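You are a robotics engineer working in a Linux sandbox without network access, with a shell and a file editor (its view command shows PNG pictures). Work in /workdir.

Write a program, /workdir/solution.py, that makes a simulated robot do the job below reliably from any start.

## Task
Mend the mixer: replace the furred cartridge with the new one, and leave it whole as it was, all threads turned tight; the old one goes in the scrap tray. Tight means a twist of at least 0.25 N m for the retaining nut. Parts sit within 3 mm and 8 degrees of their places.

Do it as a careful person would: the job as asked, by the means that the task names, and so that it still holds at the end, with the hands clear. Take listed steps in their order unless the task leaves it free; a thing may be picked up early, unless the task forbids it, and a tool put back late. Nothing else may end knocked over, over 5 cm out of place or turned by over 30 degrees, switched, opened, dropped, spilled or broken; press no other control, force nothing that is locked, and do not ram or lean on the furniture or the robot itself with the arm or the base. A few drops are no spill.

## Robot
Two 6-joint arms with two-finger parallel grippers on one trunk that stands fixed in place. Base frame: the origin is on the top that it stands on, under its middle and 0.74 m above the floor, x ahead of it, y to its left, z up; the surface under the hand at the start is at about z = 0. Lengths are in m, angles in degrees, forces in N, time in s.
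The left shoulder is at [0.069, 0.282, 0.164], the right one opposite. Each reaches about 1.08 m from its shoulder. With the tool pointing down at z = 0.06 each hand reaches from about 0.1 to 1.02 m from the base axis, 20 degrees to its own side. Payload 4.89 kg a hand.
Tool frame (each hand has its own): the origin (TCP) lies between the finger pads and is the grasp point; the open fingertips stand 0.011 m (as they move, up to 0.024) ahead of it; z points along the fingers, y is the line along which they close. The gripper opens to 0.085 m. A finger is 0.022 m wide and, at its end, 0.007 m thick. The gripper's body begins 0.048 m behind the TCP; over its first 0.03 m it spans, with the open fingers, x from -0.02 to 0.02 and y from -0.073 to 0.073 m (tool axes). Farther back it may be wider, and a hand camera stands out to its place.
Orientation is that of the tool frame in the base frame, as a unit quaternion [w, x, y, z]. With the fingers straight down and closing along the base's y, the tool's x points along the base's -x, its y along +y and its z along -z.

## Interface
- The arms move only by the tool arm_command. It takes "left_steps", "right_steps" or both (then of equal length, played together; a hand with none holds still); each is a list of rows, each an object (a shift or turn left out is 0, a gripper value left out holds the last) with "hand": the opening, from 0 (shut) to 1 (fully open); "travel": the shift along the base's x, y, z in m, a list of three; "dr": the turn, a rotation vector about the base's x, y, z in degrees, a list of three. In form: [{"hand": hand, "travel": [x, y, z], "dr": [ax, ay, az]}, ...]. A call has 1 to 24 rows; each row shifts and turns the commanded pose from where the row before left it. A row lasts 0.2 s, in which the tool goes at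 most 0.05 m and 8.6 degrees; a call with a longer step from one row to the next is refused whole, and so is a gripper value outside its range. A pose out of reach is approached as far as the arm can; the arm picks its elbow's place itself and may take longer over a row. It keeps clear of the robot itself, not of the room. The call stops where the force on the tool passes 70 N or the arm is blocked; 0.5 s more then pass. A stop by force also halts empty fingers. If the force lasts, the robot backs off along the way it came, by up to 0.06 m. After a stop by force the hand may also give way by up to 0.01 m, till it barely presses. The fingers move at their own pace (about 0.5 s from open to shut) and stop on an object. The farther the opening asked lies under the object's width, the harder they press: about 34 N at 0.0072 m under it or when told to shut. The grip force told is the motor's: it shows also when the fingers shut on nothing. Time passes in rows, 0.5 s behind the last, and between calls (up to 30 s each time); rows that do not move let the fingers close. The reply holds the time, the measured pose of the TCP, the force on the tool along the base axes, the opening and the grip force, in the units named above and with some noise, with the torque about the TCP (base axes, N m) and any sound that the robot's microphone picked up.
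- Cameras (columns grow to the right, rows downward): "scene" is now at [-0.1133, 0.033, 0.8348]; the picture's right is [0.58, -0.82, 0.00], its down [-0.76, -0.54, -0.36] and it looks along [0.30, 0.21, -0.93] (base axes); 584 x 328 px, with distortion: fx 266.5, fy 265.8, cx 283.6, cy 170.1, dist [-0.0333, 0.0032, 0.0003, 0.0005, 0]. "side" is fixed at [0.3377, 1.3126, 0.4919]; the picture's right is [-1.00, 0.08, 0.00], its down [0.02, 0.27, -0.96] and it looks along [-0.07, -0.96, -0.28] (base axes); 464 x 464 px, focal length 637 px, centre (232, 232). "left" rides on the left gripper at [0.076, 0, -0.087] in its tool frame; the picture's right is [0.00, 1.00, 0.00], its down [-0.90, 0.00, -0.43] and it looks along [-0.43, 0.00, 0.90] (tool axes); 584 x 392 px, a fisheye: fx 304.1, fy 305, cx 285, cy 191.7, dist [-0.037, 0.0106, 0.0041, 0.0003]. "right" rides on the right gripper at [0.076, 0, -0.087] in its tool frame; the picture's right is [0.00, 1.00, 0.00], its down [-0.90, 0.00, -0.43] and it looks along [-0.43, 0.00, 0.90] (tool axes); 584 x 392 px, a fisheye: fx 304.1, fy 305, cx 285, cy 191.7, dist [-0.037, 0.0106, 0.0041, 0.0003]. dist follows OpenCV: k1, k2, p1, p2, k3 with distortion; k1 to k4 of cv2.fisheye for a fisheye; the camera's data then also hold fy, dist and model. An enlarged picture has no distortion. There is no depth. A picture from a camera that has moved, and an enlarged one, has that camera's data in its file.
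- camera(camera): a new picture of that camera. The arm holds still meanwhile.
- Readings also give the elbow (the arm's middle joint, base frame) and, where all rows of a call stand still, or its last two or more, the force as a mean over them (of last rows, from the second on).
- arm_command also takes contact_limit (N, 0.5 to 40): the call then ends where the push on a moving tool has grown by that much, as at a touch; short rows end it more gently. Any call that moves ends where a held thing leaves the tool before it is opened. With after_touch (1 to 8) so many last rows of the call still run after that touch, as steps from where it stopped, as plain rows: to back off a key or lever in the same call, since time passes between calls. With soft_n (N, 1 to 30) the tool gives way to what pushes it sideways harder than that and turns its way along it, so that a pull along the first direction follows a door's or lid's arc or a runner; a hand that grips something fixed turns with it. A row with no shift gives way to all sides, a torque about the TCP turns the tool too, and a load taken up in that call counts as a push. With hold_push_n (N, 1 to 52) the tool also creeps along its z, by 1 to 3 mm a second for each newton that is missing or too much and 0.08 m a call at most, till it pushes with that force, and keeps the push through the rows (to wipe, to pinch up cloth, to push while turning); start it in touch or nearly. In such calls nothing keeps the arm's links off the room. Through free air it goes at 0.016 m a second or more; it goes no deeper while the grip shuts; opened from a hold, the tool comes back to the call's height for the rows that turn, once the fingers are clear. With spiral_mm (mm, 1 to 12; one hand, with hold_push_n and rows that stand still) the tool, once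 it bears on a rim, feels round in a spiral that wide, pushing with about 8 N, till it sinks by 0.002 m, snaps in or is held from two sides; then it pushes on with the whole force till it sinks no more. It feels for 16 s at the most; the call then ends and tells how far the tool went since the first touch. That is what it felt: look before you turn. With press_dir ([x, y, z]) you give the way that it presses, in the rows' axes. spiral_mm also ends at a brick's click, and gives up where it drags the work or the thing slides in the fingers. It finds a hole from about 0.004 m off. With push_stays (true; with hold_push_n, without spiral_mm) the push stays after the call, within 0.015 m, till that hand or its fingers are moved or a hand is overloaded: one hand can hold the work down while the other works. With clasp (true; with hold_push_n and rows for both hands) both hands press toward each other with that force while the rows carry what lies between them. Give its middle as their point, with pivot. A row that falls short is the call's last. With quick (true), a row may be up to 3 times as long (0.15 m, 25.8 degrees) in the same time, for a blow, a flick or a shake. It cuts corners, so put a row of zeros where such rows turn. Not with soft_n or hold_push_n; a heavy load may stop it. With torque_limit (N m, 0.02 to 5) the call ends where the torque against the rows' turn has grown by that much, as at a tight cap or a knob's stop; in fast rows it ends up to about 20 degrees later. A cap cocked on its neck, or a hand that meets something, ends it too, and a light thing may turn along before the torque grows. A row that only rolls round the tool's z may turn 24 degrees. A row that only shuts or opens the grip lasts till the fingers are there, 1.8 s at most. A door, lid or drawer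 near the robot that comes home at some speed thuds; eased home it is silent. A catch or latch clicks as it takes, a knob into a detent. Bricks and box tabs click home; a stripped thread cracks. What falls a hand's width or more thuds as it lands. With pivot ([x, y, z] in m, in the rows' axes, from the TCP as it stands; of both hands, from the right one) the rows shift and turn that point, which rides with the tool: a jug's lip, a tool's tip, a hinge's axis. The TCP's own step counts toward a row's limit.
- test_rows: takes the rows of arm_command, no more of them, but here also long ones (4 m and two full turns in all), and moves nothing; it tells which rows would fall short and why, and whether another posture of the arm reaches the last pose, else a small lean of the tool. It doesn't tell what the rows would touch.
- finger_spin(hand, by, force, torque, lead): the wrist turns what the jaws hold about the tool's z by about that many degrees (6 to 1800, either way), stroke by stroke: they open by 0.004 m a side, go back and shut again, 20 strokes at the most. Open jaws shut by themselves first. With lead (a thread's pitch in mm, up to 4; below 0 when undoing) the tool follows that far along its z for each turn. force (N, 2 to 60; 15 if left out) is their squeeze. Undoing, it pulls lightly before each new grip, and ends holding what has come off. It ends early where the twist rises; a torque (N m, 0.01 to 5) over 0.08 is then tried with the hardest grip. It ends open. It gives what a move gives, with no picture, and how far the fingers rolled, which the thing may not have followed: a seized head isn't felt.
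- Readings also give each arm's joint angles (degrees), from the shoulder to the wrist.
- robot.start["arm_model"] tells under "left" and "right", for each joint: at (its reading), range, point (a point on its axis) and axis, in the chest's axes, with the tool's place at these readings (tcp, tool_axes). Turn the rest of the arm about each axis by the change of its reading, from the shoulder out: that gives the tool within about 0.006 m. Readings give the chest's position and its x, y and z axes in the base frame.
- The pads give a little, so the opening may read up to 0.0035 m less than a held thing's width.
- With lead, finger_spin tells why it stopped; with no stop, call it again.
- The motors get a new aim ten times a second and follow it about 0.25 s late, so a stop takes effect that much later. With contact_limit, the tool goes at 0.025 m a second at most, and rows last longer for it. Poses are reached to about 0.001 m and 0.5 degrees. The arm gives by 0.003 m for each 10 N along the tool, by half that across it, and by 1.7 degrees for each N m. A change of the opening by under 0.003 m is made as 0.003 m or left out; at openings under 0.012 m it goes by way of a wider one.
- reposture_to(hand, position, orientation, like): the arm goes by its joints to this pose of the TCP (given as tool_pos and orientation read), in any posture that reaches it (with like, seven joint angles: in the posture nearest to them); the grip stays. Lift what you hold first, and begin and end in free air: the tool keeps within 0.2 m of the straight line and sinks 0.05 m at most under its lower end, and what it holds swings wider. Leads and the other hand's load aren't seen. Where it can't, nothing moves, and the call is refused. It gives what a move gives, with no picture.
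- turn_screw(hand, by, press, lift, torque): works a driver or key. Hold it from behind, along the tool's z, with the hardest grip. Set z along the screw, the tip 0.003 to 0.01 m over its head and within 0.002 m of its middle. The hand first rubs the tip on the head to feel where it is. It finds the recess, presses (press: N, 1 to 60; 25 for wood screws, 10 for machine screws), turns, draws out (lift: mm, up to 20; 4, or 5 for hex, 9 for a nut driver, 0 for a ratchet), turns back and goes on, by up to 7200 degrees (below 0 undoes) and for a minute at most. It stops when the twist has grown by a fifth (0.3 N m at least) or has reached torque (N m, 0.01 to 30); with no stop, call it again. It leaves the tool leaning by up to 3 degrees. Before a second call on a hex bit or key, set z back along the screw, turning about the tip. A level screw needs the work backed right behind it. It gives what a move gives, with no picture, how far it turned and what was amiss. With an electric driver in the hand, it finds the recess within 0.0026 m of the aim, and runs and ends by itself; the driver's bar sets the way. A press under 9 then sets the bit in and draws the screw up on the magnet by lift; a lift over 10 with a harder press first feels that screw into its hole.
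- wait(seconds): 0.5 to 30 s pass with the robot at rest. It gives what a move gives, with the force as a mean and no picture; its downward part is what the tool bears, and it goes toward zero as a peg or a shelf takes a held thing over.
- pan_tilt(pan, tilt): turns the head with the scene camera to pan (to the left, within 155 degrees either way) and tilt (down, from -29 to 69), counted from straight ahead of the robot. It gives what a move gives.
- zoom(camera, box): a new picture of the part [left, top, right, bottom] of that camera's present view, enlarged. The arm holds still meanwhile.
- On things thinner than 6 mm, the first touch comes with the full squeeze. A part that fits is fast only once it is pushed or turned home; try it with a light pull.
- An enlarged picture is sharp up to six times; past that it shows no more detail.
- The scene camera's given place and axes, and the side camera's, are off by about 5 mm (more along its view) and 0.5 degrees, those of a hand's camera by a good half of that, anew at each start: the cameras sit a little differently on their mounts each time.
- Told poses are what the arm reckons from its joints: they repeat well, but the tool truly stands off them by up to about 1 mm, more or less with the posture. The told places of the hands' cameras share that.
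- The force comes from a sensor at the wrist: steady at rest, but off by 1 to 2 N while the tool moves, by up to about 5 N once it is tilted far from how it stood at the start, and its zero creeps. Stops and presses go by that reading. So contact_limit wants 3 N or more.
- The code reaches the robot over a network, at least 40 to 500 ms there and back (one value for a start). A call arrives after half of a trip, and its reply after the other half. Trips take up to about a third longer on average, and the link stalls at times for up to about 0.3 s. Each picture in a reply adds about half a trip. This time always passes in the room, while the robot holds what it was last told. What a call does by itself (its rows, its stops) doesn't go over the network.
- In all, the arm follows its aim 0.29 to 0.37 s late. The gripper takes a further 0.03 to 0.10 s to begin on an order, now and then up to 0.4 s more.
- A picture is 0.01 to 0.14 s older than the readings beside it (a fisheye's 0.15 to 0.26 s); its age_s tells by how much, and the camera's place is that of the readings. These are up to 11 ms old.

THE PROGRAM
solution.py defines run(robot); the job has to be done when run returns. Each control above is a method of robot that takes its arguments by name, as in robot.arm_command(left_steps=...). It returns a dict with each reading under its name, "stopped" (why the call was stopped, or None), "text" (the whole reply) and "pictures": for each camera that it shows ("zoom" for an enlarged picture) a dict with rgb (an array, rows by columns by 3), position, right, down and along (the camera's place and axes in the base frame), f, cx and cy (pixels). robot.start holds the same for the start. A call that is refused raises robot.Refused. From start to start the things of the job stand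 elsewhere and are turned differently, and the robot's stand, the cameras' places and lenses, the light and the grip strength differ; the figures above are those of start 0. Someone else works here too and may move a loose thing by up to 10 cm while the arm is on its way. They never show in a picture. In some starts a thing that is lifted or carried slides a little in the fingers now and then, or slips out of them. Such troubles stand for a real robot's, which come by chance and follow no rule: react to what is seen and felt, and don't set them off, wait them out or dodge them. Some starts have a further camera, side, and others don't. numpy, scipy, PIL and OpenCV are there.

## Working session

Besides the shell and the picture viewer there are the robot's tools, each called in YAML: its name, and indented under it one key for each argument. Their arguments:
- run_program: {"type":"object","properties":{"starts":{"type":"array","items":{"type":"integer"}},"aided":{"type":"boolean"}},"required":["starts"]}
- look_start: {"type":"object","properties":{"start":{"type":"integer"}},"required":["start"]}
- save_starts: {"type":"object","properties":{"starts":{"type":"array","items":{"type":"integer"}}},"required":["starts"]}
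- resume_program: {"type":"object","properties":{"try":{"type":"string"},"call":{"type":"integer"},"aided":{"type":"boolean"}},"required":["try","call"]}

Start 0 reads:
time: 0.0
left_tool_pos: [0.4667, 0.3113, 0.4447]
left_orientation: [0.0, 0.001, 1.0, 0.0]
left_force: [-0.3, -0.1, -0.1]
left_moment: [0.02, -0.04, 0.0]
left_gripper_width: 0.0851
left_gripper_force: 0.1
left_joint angles: [-3.6, -10.7, 0.0, 85.1, 74.4, 90.0, -3.6]
left_elbow: [-0.0178, 0.4081, 0.582]
right_tool_pos: [0.5585, -0.0545, 0.356]
right_orientation: [0.001, 0.0, 1.0, 0.001]
right_force: [-0.1, -0.1, 0.4]
right_moment: [0.01, -0.01, 0.0]
right_gripper_width: 0.0851
right_gripper_force: 0.0
right_joint angles: [23.7, 15.3, 0.0, 71.3, 86.6, 90.0, 23.8]
right_elbow: [0.1598, -0.369, 0.5739]
chest position: [-0.0, 0.0001, 0.164]
chest axes: [[1.0, -0.0002, 0.0], [0.0002, 1.0, 0.0], [0.0, 0.0, 1.0]]
head pan, tilt: [35.3, 68.8]
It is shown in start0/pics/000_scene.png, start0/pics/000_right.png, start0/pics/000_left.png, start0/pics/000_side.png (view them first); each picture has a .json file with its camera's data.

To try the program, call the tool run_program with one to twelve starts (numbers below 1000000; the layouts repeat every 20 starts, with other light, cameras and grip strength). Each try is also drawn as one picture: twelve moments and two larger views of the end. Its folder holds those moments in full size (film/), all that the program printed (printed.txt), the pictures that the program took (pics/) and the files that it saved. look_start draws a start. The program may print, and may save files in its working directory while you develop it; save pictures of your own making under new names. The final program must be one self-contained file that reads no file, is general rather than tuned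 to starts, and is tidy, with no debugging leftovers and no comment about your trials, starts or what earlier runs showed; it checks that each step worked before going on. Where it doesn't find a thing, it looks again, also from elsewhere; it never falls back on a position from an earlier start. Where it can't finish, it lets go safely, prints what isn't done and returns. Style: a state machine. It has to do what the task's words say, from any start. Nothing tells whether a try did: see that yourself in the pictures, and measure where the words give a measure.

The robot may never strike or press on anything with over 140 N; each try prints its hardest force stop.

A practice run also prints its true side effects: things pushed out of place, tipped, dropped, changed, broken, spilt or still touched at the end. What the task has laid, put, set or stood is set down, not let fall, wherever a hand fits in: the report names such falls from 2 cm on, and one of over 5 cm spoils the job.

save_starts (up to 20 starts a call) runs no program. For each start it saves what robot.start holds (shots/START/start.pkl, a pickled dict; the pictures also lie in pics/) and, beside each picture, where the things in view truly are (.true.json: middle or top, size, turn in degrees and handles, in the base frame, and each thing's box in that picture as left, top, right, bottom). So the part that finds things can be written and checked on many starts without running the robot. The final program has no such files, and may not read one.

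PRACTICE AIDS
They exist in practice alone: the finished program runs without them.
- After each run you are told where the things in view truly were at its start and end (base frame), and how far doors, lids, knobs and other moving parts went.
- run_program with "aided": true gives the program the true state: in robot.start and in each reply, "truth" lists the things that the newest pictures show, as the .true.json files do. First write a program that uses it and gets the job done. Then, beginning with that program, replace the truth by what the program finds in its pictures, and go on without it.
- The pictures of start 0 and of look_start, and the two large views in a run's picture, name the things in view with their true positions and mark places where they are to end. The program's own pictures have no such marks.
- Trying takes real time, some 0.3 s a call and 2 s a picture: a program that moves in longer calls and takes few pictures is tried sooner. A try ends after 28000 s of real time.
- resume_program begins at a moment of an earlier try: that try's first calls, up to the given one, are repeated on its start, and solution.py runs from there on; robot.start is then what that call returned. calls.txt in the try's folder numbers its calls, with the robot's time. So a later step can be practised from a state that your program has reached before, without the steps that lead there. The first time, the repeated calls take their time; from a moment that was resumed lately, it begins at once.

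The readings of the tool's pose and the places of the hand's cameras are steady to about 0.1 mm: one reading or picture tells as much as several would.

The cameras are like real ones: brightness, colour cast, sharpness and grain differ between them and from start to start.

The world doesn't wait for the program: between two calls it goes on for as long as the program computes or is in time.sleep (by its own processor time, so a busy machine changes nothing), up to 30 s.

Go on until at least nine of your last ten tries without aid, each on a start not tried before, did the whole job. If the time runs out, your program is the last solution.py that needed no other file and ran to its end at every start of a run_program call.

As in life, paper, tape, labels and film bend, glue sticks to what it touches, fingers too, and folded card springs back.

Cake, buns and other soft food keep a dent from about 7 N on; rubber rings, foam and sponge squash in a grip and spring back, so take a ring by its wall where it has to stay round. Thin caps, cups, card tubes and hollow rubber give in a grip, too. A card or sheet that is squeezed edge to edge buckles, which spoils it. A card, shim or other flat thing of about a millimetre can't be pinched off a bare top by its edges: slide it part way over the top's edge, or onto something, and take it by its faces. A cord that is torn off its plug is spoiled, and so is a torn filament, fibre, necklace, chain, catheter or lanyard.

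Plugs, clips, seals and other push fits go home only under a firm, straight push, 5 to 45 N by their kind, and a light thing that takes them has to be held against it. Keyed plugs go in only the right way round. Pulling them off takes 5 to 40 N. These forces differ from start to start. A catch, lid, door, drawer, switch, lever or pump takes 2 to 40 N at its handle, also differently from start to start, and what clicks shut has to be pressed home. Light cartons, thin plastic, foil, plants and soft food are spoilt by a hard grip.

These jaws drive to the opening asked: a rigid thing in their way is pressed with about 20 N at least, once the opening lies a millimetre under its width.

```bash
cd /workdir; ls -laR . | head -60; nproc; free -g; python3 -V; pip list 2>/dev/null | head -60
```

```text
.:
total 16
drwxr-xr-x  4 agent agent 4096 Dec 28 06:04 .
drwxr-xr-x 22 root  root  4096 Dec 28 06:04 ..
drwxr-xr-x  2 agent agent 4096 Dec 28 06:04 pics
drwxr-xr-x  3 agent agent 4096 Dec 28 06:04 start0

./pics:
total 8
drwxr-xr-x 2 agent agent 4096 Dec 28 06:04 .
drwxr-xr-x 4 agent agent 4096 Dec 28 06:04 ..

./start0:
total 12
drwxr-xr-x 3 agent agent 4096 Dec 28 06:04 .
drwxr-xr-x 4 agent agent 4096 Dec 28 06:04 ..
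drwxr-xr-x 2 agent agent 4096 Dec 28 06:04 pics

./start0/pics:
total 1248
drwxr-xr-x 2 agent agent   4096 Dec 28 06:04 .
drwxr-xr-x 3 agent agent   4096 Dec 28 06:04 ..
-rw-r--r-- 1 agent agent    270 Jan  1  1970 000_left.json
-rw-r--r-- 1 agent agent 311788 Jan  1  1970 000_left.png
-rw-r--r-- 1 agent agent    269 Jan  1  1970 000_right.json
-rw-r--r-- 1 agent agent 322786 Jan  1  1970 000_right.png
-rw-r--r-- 1 agent agent    274 Jan  1  1970 000_scene.json
-rw-r--r-- 1 agent agent 284321 Jan  1  1970 000_scene.png
-rw-r--r-- 1 agent agent    197 Jan  1  1970 000_side.json
-rw-r--r-- 1 agent agent 324160 Jan  1  1970 000_side.png
2
               total        used        free      shared  buff/cache   available
Mem:               3           0           3           0           0           3
Swap:              0           0           0
Python 3.13.15
```

View /workdir/start0/pics/000_scene.png

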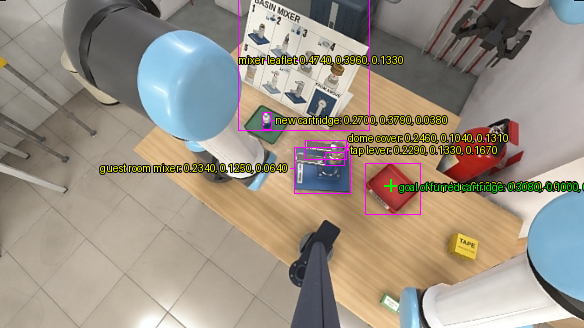

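View /workdir/start0/pics/000_right.png

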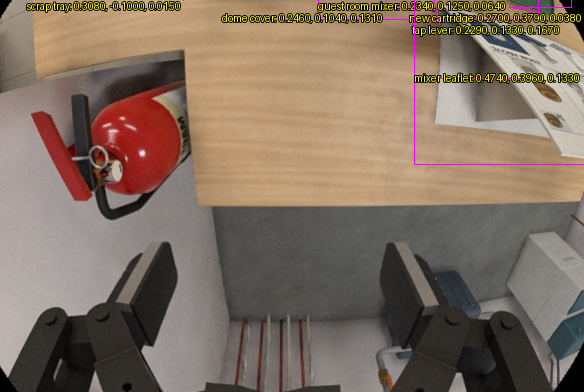

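View /workdir/start0/pics/000_left.png

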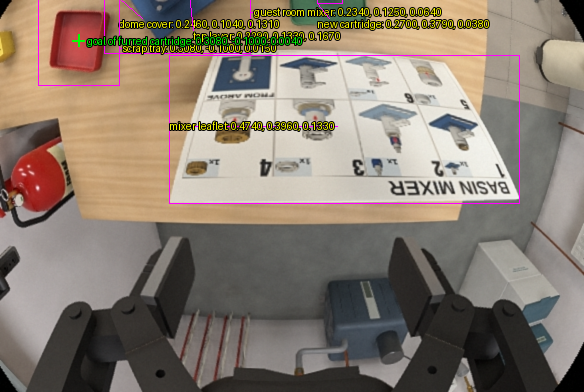

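View /workdir/start0/pics/000_side.png

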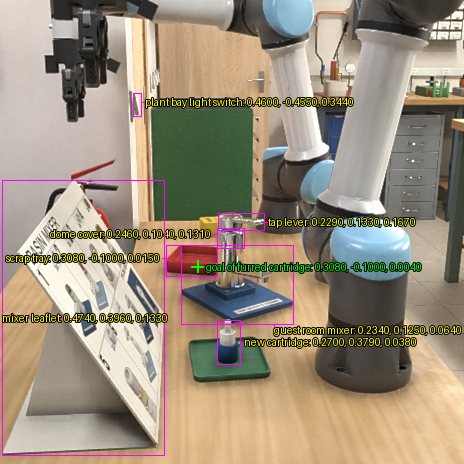

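save_starts:
  starts: [0,1,2,3,4,5,6,7,8,9,10,11,12,13,14,15,16,17,18,19]

```text
shots/0: start.pkl, pics/000_scene.true.json, pics/000_right.true.json, pics/000_left.true.json, pics/000_side.true.json
shots/1: start.pkl, pics/000_scene.true.json, pics/000_right.true.json, pics/000_left.true.json, pics/000_side.true.json
shots/2: start.pkl, pics/000_scene.true.json, pics/000_right.true.json, pics/000_left.true.json, pics/000_side.true.json
shots/3: start.pkl, pics/000_scene.true.json, pics/000_right.true.json, pics/000_left.true.json, pics/000_side.true.json
shots/4: start.pkl, pics/000_scene.true.json, pics/000_right.true.json, pics/000_left.true.json, pics/000_side.true.json
shots/5: start.pkl, pics/000_scene.true.json, pics/000_right.true.json, pics/000_left.true.json, pics/000_side.true.json
shots/6: start.pkl, pics/000_scene.true.json, pics/000_right.true.json, pics/000_left.true.json, pics/000_side.true.json
shots/7: start.pkl, pics/000_scene.true.json, pics/000_right.true.json, pics/000_left.true.json, pics/000_side.true.json
shots/8: start.pkl, pics/000_scene.true.json, pics/000_right.true.json, pics/000_left.true.json, pics/000_side.true.json
shots/9: start.pkl, pics/000_scene.true.json, pics/000_right.true.json, pics/000_left.true.json, pics/000_side.true.json
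shots/10: start.pkl, pics/000_scene.true.json, pics/000_right.true.json, pics/000_left.true.json, pics/000_side.true.json
shots/11: start.pkl, pics/000_scene.true.json, pics/000_right.true.json, pics/000_left.true.json, pics/000_side.true.json
shots/12: start.pkl, pics/000_scene.true.json, pics/000_right.true.json, pics/000_left.true.json, pics/000_side.true.json
shots/13: start.pkl, pics/000_scene.true.json, pics/000_right.true.json, pics/000_left.true.json, pics/000_side.true.json
shots/14: start.pkl, pics/000_scene.true.json, pics/000_right.true.json, pics/000_left.true.json, pics/000_side.true.json
shots/15: start.pkl, pics/000_scene.true.json, pics/000_right.true.json, pics/000_left.true.json, pics/000_side.true.json
shots/16: start.pkl, pics/000_scene.true.json, pics/000_right.true.json, pics/000_left.true.json, pics/000_side.true.json
shots/17: start.pkl, pics/000_scene.true.json, pics/000_right.true.json, pics/000_left.true.json, pics/000_side.true.json
shots/18: start.pkl, pics/000_scene.true.json, pics/000_right.true.json, pics/000_left.true.json, pics/000_side.true.json
shots/19: start.pkl, pics/000_scene.true.json, pics/000_right.true.json, pics/000_left.true.json, pics/000_side.true.json
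```

```bash
cd /workdir; cat start0/pics/*.json; python3 -c "
import numpy, scipy, cv2, PIL; print(numpy.__version__, scipy.__version__, cv2.__version__, PIL.__version__)"; python3 -c "import matplotlib" ; python3 -c "import torch"; python3 -c "import sklearn"; which gcc g++
```

```text
{"position": [0.3912, 0.3118, 0.5308], "right": [0.0024, 1.0, 0.0013], "down": [0.9026, -0.0028, 0.4305], "along": [0.4305, 0.0001, -0.9026], "f": 304.1, "cx": 285.0, "cy": 191.7, "fy": 305.0, "dist": [-0.037, 0.0106, 0.0041, 0.0003], "model": "fisheye", "age_s": 0.191}{"position": [0.4815, -0.0546, 0.4424], "right": [0.0021, 1.0, 0.0021], "down": [0.9018, -0.0029, 0.4321], "along": [0.4321, 0.001, -0.9018], "f": 304.1, "cx": 285.0, "cy": 191.7, "fy": 305.0, "dist": [-0.037, 0.0106, 0.0041, 0.0003], "model": "fisheye", "age_s": 0.21}{"position": [-0.1133, 0.033, 0.8348], "right": [0.5773, -0.8165, 0.0], "down": [-0.761, -0.5381, -0.3624], "along": [0.2959, 0.2092, -0.932], "f": 266.5, "cx": 283.6, "cy": 170.1, "fy": 265.8, "dist": [-0.0333, 0.0032, 0.0003, 0.0005, 0], "model": "radial", "age_s": 0.035}{"position": [0.3377, 1.3126, 0.4919], "right": [-0.997, 0.0777, 0.0], "down": [0.0214, 0.2743, -0.9614], "along": [-0.0747, -0.9585, -0.2751], "f": 637.4, "cx": 232.0, "cy": 232.0, "age_s": 0.096}2.3.5 1.16.1 4.12.0 12.3.0Traceback (most recent call last):
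  File "<string>", line 1, in <module>
    import matplotlib
ModuleNotFoundError: No module named 'matplotlib'
Traceback (most recent call last):
  File "<string>", line 1, in <module>
    import torch
ModuleNotFoundError: No module named 'torch'
Traceback (most recent call last):
  File "<string>", line 1, in <module>
    import sklearn
ModuleNotFoundError: No module named 'sklearn'
which: no gcc in (/usr/local/sbin:/usr/local/bin:/usr/sbin:/usr/bin:/sbin:/bin)
which: no g++ in (/usr/local/sbin:/usr/local/bin:/usr/sbin:/usr/bin:/sbin:/bin)
```

```bash
cd /workdir; ls shots/0 shots/0/pics; cat shots/0/pics/000_scene.true.json; echo; cat shots/0/pics/000_side.true.json; echo; python3 -c "
import pickle
s=pickle.load(open('shots/0/start.pkl','rb'))
for k,v in s.items():
    if k!='pictures': print(k,':',v)
for k,v in s['pictures'].items(): print(k,{a:(b if a!='rgb' else b.shape) for a,b in v.items()})
"
```

```text
shots/0:
pics
start.pkl

shots/0/pics:
000_left.json
000_left.png
000_left.true.json
000_right.json
000_right.png
000_right.true.json
000_scene.json
000_scene.png
000_scene.true.json
000_side.json
000_side.png
000_side.true.json
{"time_s": 0.0, "things": [{"name": "guest room mixer", "centre": [0.234, 0.125, 0.064], "size": [0.15, 0.188, 0.127], "yaw": -148.0, "tilt": 0, "foot_top_z": [0.0, 0.127], "box": [294, 147, 350, 193]}, {"name": "new cartridge", "centre": [0.27, 0.379, 0.038], "size": [0.035, 0.037, 0.068], "yaw": -87.0, "tilt": 0, "foot_top_z": [0.004, 0.072], "box": [262, 112, 271, 129]}, {"name": "dome cover", "centre": [0.246, 0.104, 0.131], "size": [0.052, 0.052, 0.032], "yaw": -148.0, "tilt": 0, "foot_top_z": [0.115, 0.148], "box": [325, 152, 344, 165]}, {"name": "tap lever", "centre": [0.229, 0.133, 0.167], "size": [0.048, 0.116, 0.032], "yaw":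 -148.0, "tilt": 0, "foot_top_z": [0.151, 0.184], "box": [305, 140, 346, 159]}, {"name": "scrap", "top": [0.308, -0.1, 0.004], "size": [0.124, 0.114], "yaw": -106.0}, {"name": "mixer leaflet", "centre": [0.474, 0.396, 0.133], "size": [0.42, 0.193, 0.265], "yaw": -90.0, "tilt": 0, "foot_top_z": [0.0, 0.265], "box": [238, -6, 369, 130]}, {"name": "plant bay light switch", "centre": [0.46, -0.455, 0.344], "handles": [[0.455, -0.455, 0.346]], "moves": "turns", "axis": [0.0, 1.0, 0.0], "pivot": [0.466, -0.455, 0.343], "now": 18.0, "shut_open": [0.0, 18.0]}, {"name": "scrap tray", "centre": [0.308, -0.1, 0.015], "size": [0.13, 0.12, 0.03], "yaw": -106.0, "tilt": 0, "foot_top_z": [0.0, 0.03], "box": [365, 163, 420, 214]}]}
{"time_s": 0.0, "things": [{"name": "guest room mixer", "centre": [0.234, 0.125, 0.064], "size": [0.15, 0.188, 0.127], "yaw": -148.0, "tilt": 0, "foot_top_z": [0.0, 0.127], "box": [181, 245, 293, 324]}, {"name": "new cartridge", "centre": [0.27, 0.379, 0.038], "size": [0.035, 0.037, 0.068], "yaw": -87.0, "tilt": 0, "foot_top_z": [0.004, 0.072], "box": [217, 320, 240, 364]}, {"name": "dome cover", "centre": [0.246, 0.104, 0.131], "size": [0.052, 0.052, 0.032], "yaw": -148.0, "tilt": 0, "foot_top_z": [0.115, 0.148], "box": [217, 228, 244, 248]}, {"name": "tap lever", "centre": [0.229, 0.133, 0.167], "size": [0.048, 0.116, 0.032], "yaw": -148.0, "tilt": 0, "foot_top_z": [0.151, 0.184], "box": [218, 213, 264, 230]}, {"name": "scrap", "top": [0.308, -0.1, 0.004], "size": [0.124, 0.114], "yaw": -106.0}, {"name": "mixer leaflet", "centre": [0.474, 0.396, 0.133], "size": [0.42, 0.193, 0.265], "yaw": -90.0, "tilt": 0, "foot_top_z": [0.0, 0.265], "box": [2, 180, 164, 455]}, {"name": "plant bay light switch", "centre": [0.46, -0.455, 0.344], "handles": [[0.455, -0.455,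 0.346]], "moves": "turns", "axis": [0.0, 1.0, 0.0], "pivot": [0.466, -0.455, 0.343], "now": 18.0, "shut_open": [0.0, 18.0], "box": [133, 93, 141, 116]}, {"name": "scrap tray", "centre": [0.308, -0.1, 0.015], "size": [0.13, 0.12, 0.03], "yaw": -106.0, "tilt": 0, "foot_top_z": [0.0, 0.03], "box": [166, 245, 217, 276]}]}
stopped : None
text : time: 0.0
left_tool_pos: [0.4667, 0.3113, 0.4447]
left_orientation: [0.0, 0.001, 1.0, 0.0]
left_force: [-0.3, -0.1, -0.1]
left_moment: [0.02, -0.04, 0.0]
left_gripper_width: 0.0851
left_gripper_force: 0.1
left_joint angles: [-3.6, -10.7, 0.0, 85.1, 74.4, 90.0, -3.6]
left_elbow: [-0.0178, 0.4081, 0.582]
right_tool_pos: [0.5585, -0.0545, 0.356]
right_orientation: [0.001, 0.0, 1.0, 0.001]
right_force: [-0.1, -0.1, 0.4]
right_moment: [0.01, -0.01, 0.0]
right_gripper_width: 0.0851
right_gripper_force: 0.0
right_joint angles: [23.7, 15.3, 0.0, 71.3, 86.6, 90.0, 23.8]
right_elbow: [0.1598, -0.369, 0.5739]
chest position: [-0.0, 0.0001, 0.164]
chest axes: [[1.0, -0.0002, 0.0], [0.0002, 1.0, 0.0], [0.0, 0.0, 1.0]]
head pan, tilt: [35.3, 68.8]
time : 0.0
left_tool_pos : [0.4667, 0.3113, 0.4447]
left_orientation : [0.0, 0.001, 1.0, 0.0]
left_force : [-0.3, -0.1, -0.1]
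left_moment : [0.02, -0.04, 0.0]
left_gripper_width : 0.0851
left_gripper_force : 0.1
left_joint angles : [-3.6, -10.7, 0.0, 85.1, 74.4, 90.0, -3.6]
left_elbow : [-0.0178, 0.4081, 0.582]
right_tool_pos : [0.5585, -0.0545, 0.356]
right_orientation : [0.001, 0.0, 1.0, 0.001]
right_force : [-0.1, -0.1, 0.4]
right_moment : [0.01, -0.01, 0.0]
right_gripper_width : 0.0851
right_gripper_force : 0.0
right_joint angles : [23.7, 15.3, 0.0, 71.3, 86.6, 90.0, 23.8]
right_elbow : [0.1598, -0.369, 0.5739]
chest position : [-0.0, 0.0001, 0.164]
chest axes : [[1.0, -0.0002, 0.0], [0.0002, 1.0, 0.0], [0.0, 0.0, 1.0]]
head pan, tilt : [35.3, 68.8]
arm_model : {'left': {'at': [-3.58, -10.67, 0.01, 85.12, 74.44, 90.02, -3.62], 'range': [[-170.0, 170.0], [-95.0, 112.0], [0.0, 0.0], [2.0, 164.0], [-66.0, 273.0], [-170.0, 170.0], [-175.0, 175.0]], 'point': [[0.06, 0.42, 0.0], [0.0686, 0.2823, 0.0], [0.0686, 0.2823, 0.0], [-0.0181, 0.4081, 0.4177], [0.3588, 0.4317, 0.5228], [0.3667, 0.3049, 0.5228], [0.4665, 0.3112, 0.4228]], 'axis': [[0.0, 0.0, -1.0], [-0.0624, 0.9981, 0.0], [0.0, 0.0, 0.0], [-0.0624, 0.9981, 0.0], [0.0624, -0.9981, 0.0], [0.9981, 0.0624, -0.0002], [0.0002, -0.0003, 1.0]], 'slides': [False, False, False, False, False, False, False], 'tcp': [0.4665, 0.3112, 0.2807], 'tool_axes': [[-1.0, 0.0007, 0.0002], [0.0007, 1.0, 0.0003], [-0.0002, 0.0003, -1.0]]}, 'right': {'at': [23.72, 15.26, 0.0, 71.27, 86.61, 89.97, 23.75], 'range': [[-170.0, 170.0], [-95.0, 112.0], [0.0, 0.0], [2.0, 164.0], [-66.0, 273.0], [-170.0, 170.0], [-175.0, 175.0]], 'point': [[0.06, -0.42, 0.0], [0.0045, -0.2937, 0.0], [0.0045, -0.2937, 0.0], [0.1596, -0.3686, 0.4101], [0.5178, -0.2112, 0.4338], [0.4667, -0.0949, 0.4338], [0.5584, -0.0546, 0.334]], 'axis': [[0.0, 0.0, 1.0], [-0.4023, 0.9155, 0.0], [0.0, 0.0, 0.0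], [-0.4023, 0.9155, 0.0], [0.4023, -0.9155, 0.0], [-0.9155, -0.4023, -0.0015], [0.0012, 0.001, -1.0]], 'slides': [False, False, False, False, False, False, False], 'tcp': [0.5586, -0.0544, 0.1919], 'tool_axes': [[-1.0, 0.0005, -0.0012], [0.0005, 1.0, 0.001], [0.0012, 0.001, -1.0]]}}
scene {'position': array([-0.1133,  0.033 ,  0.8348]), 'right': array([ 0.5773, -0.8165,  0.    ]), 'down': array([-0.761 , -0.5381, -0.3624]), 'along': array([ 0.2959,  0.2092, -0.932 ]), 'f': 266.5, 'cx': 283.6, 'cy': 170.1, 'fy': 265.8, 'dist': array([-0.0333,  0.0032,  0.0003,  0.0005,  0.    ]), 'model': 'radial', 'age_s': 0.035, 'rgb': (328, 584, 3)}
right {'position': array([ 0.4815, -0.0546,  0.4424]), 'right': array([0.0021, 1.    , 0.0021]), 'down': array([ 0.9018, -0.0029,  0.4321]), 'along': array([ 0.4321,  0.001 , -0.9018]), 'f': 304.1, 'cx': 285.0, 'cy': 191.7, 'fy': 305.0, 'dist': array([-0.037 ,  0.0106,  0.0041,  0.0003]), 'model': 'fisheye', 'age_s': 0.21, 'rgb': (392, 584, 3)}
left {'position': array([0.3912, 0.3118, 0.5308]), 'right': array([0.0024, 1.    , 0.0013]), 'down': array([ 0.9026, -0.0028,  0.4305]), 'along': array([ 4.305e-01,  1.000e-04, -9.026e-01]), 'f': 304.1, 'cx': 285.0, 'cy': 191.7, 'fy': 305.0, 'dist': array([-0.037 ,  0.0106,  0.0041,  0.0003]), 'model': 'fisheye', 'age_s': 0.191, 'rgb': (392, 584, 3)}
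side {'position': array([0.3377, 1.3126, 0.4919]), 'right': array([-0.997 ,  0.0777,  0.    ]), 'down': array([ 0.0214,  0.2743, -0.9614]), 'along': array([-0.0747, -0.9585, -0.2751]), 'f': 637.4, 'cx': 232.0, 'cy': 232.0, 'age_s': 0.096, 'rgb': (464, 464, 3)}
```

```bash
cd /workdir; mkdir -p v; python3 -c "
from PIL import Image
import os
for g in range(2):
    W=Image.new('RGB',(584*3,328*4))
    for i in range(10):
        W.paste(Image.open(f'shots/{g*10+i}/pics/000_scene.png'),((i%3)*584,(i//3)*328))
    W.save(f'v/scenes{g}.png')
"
```

```text
(no output)
```

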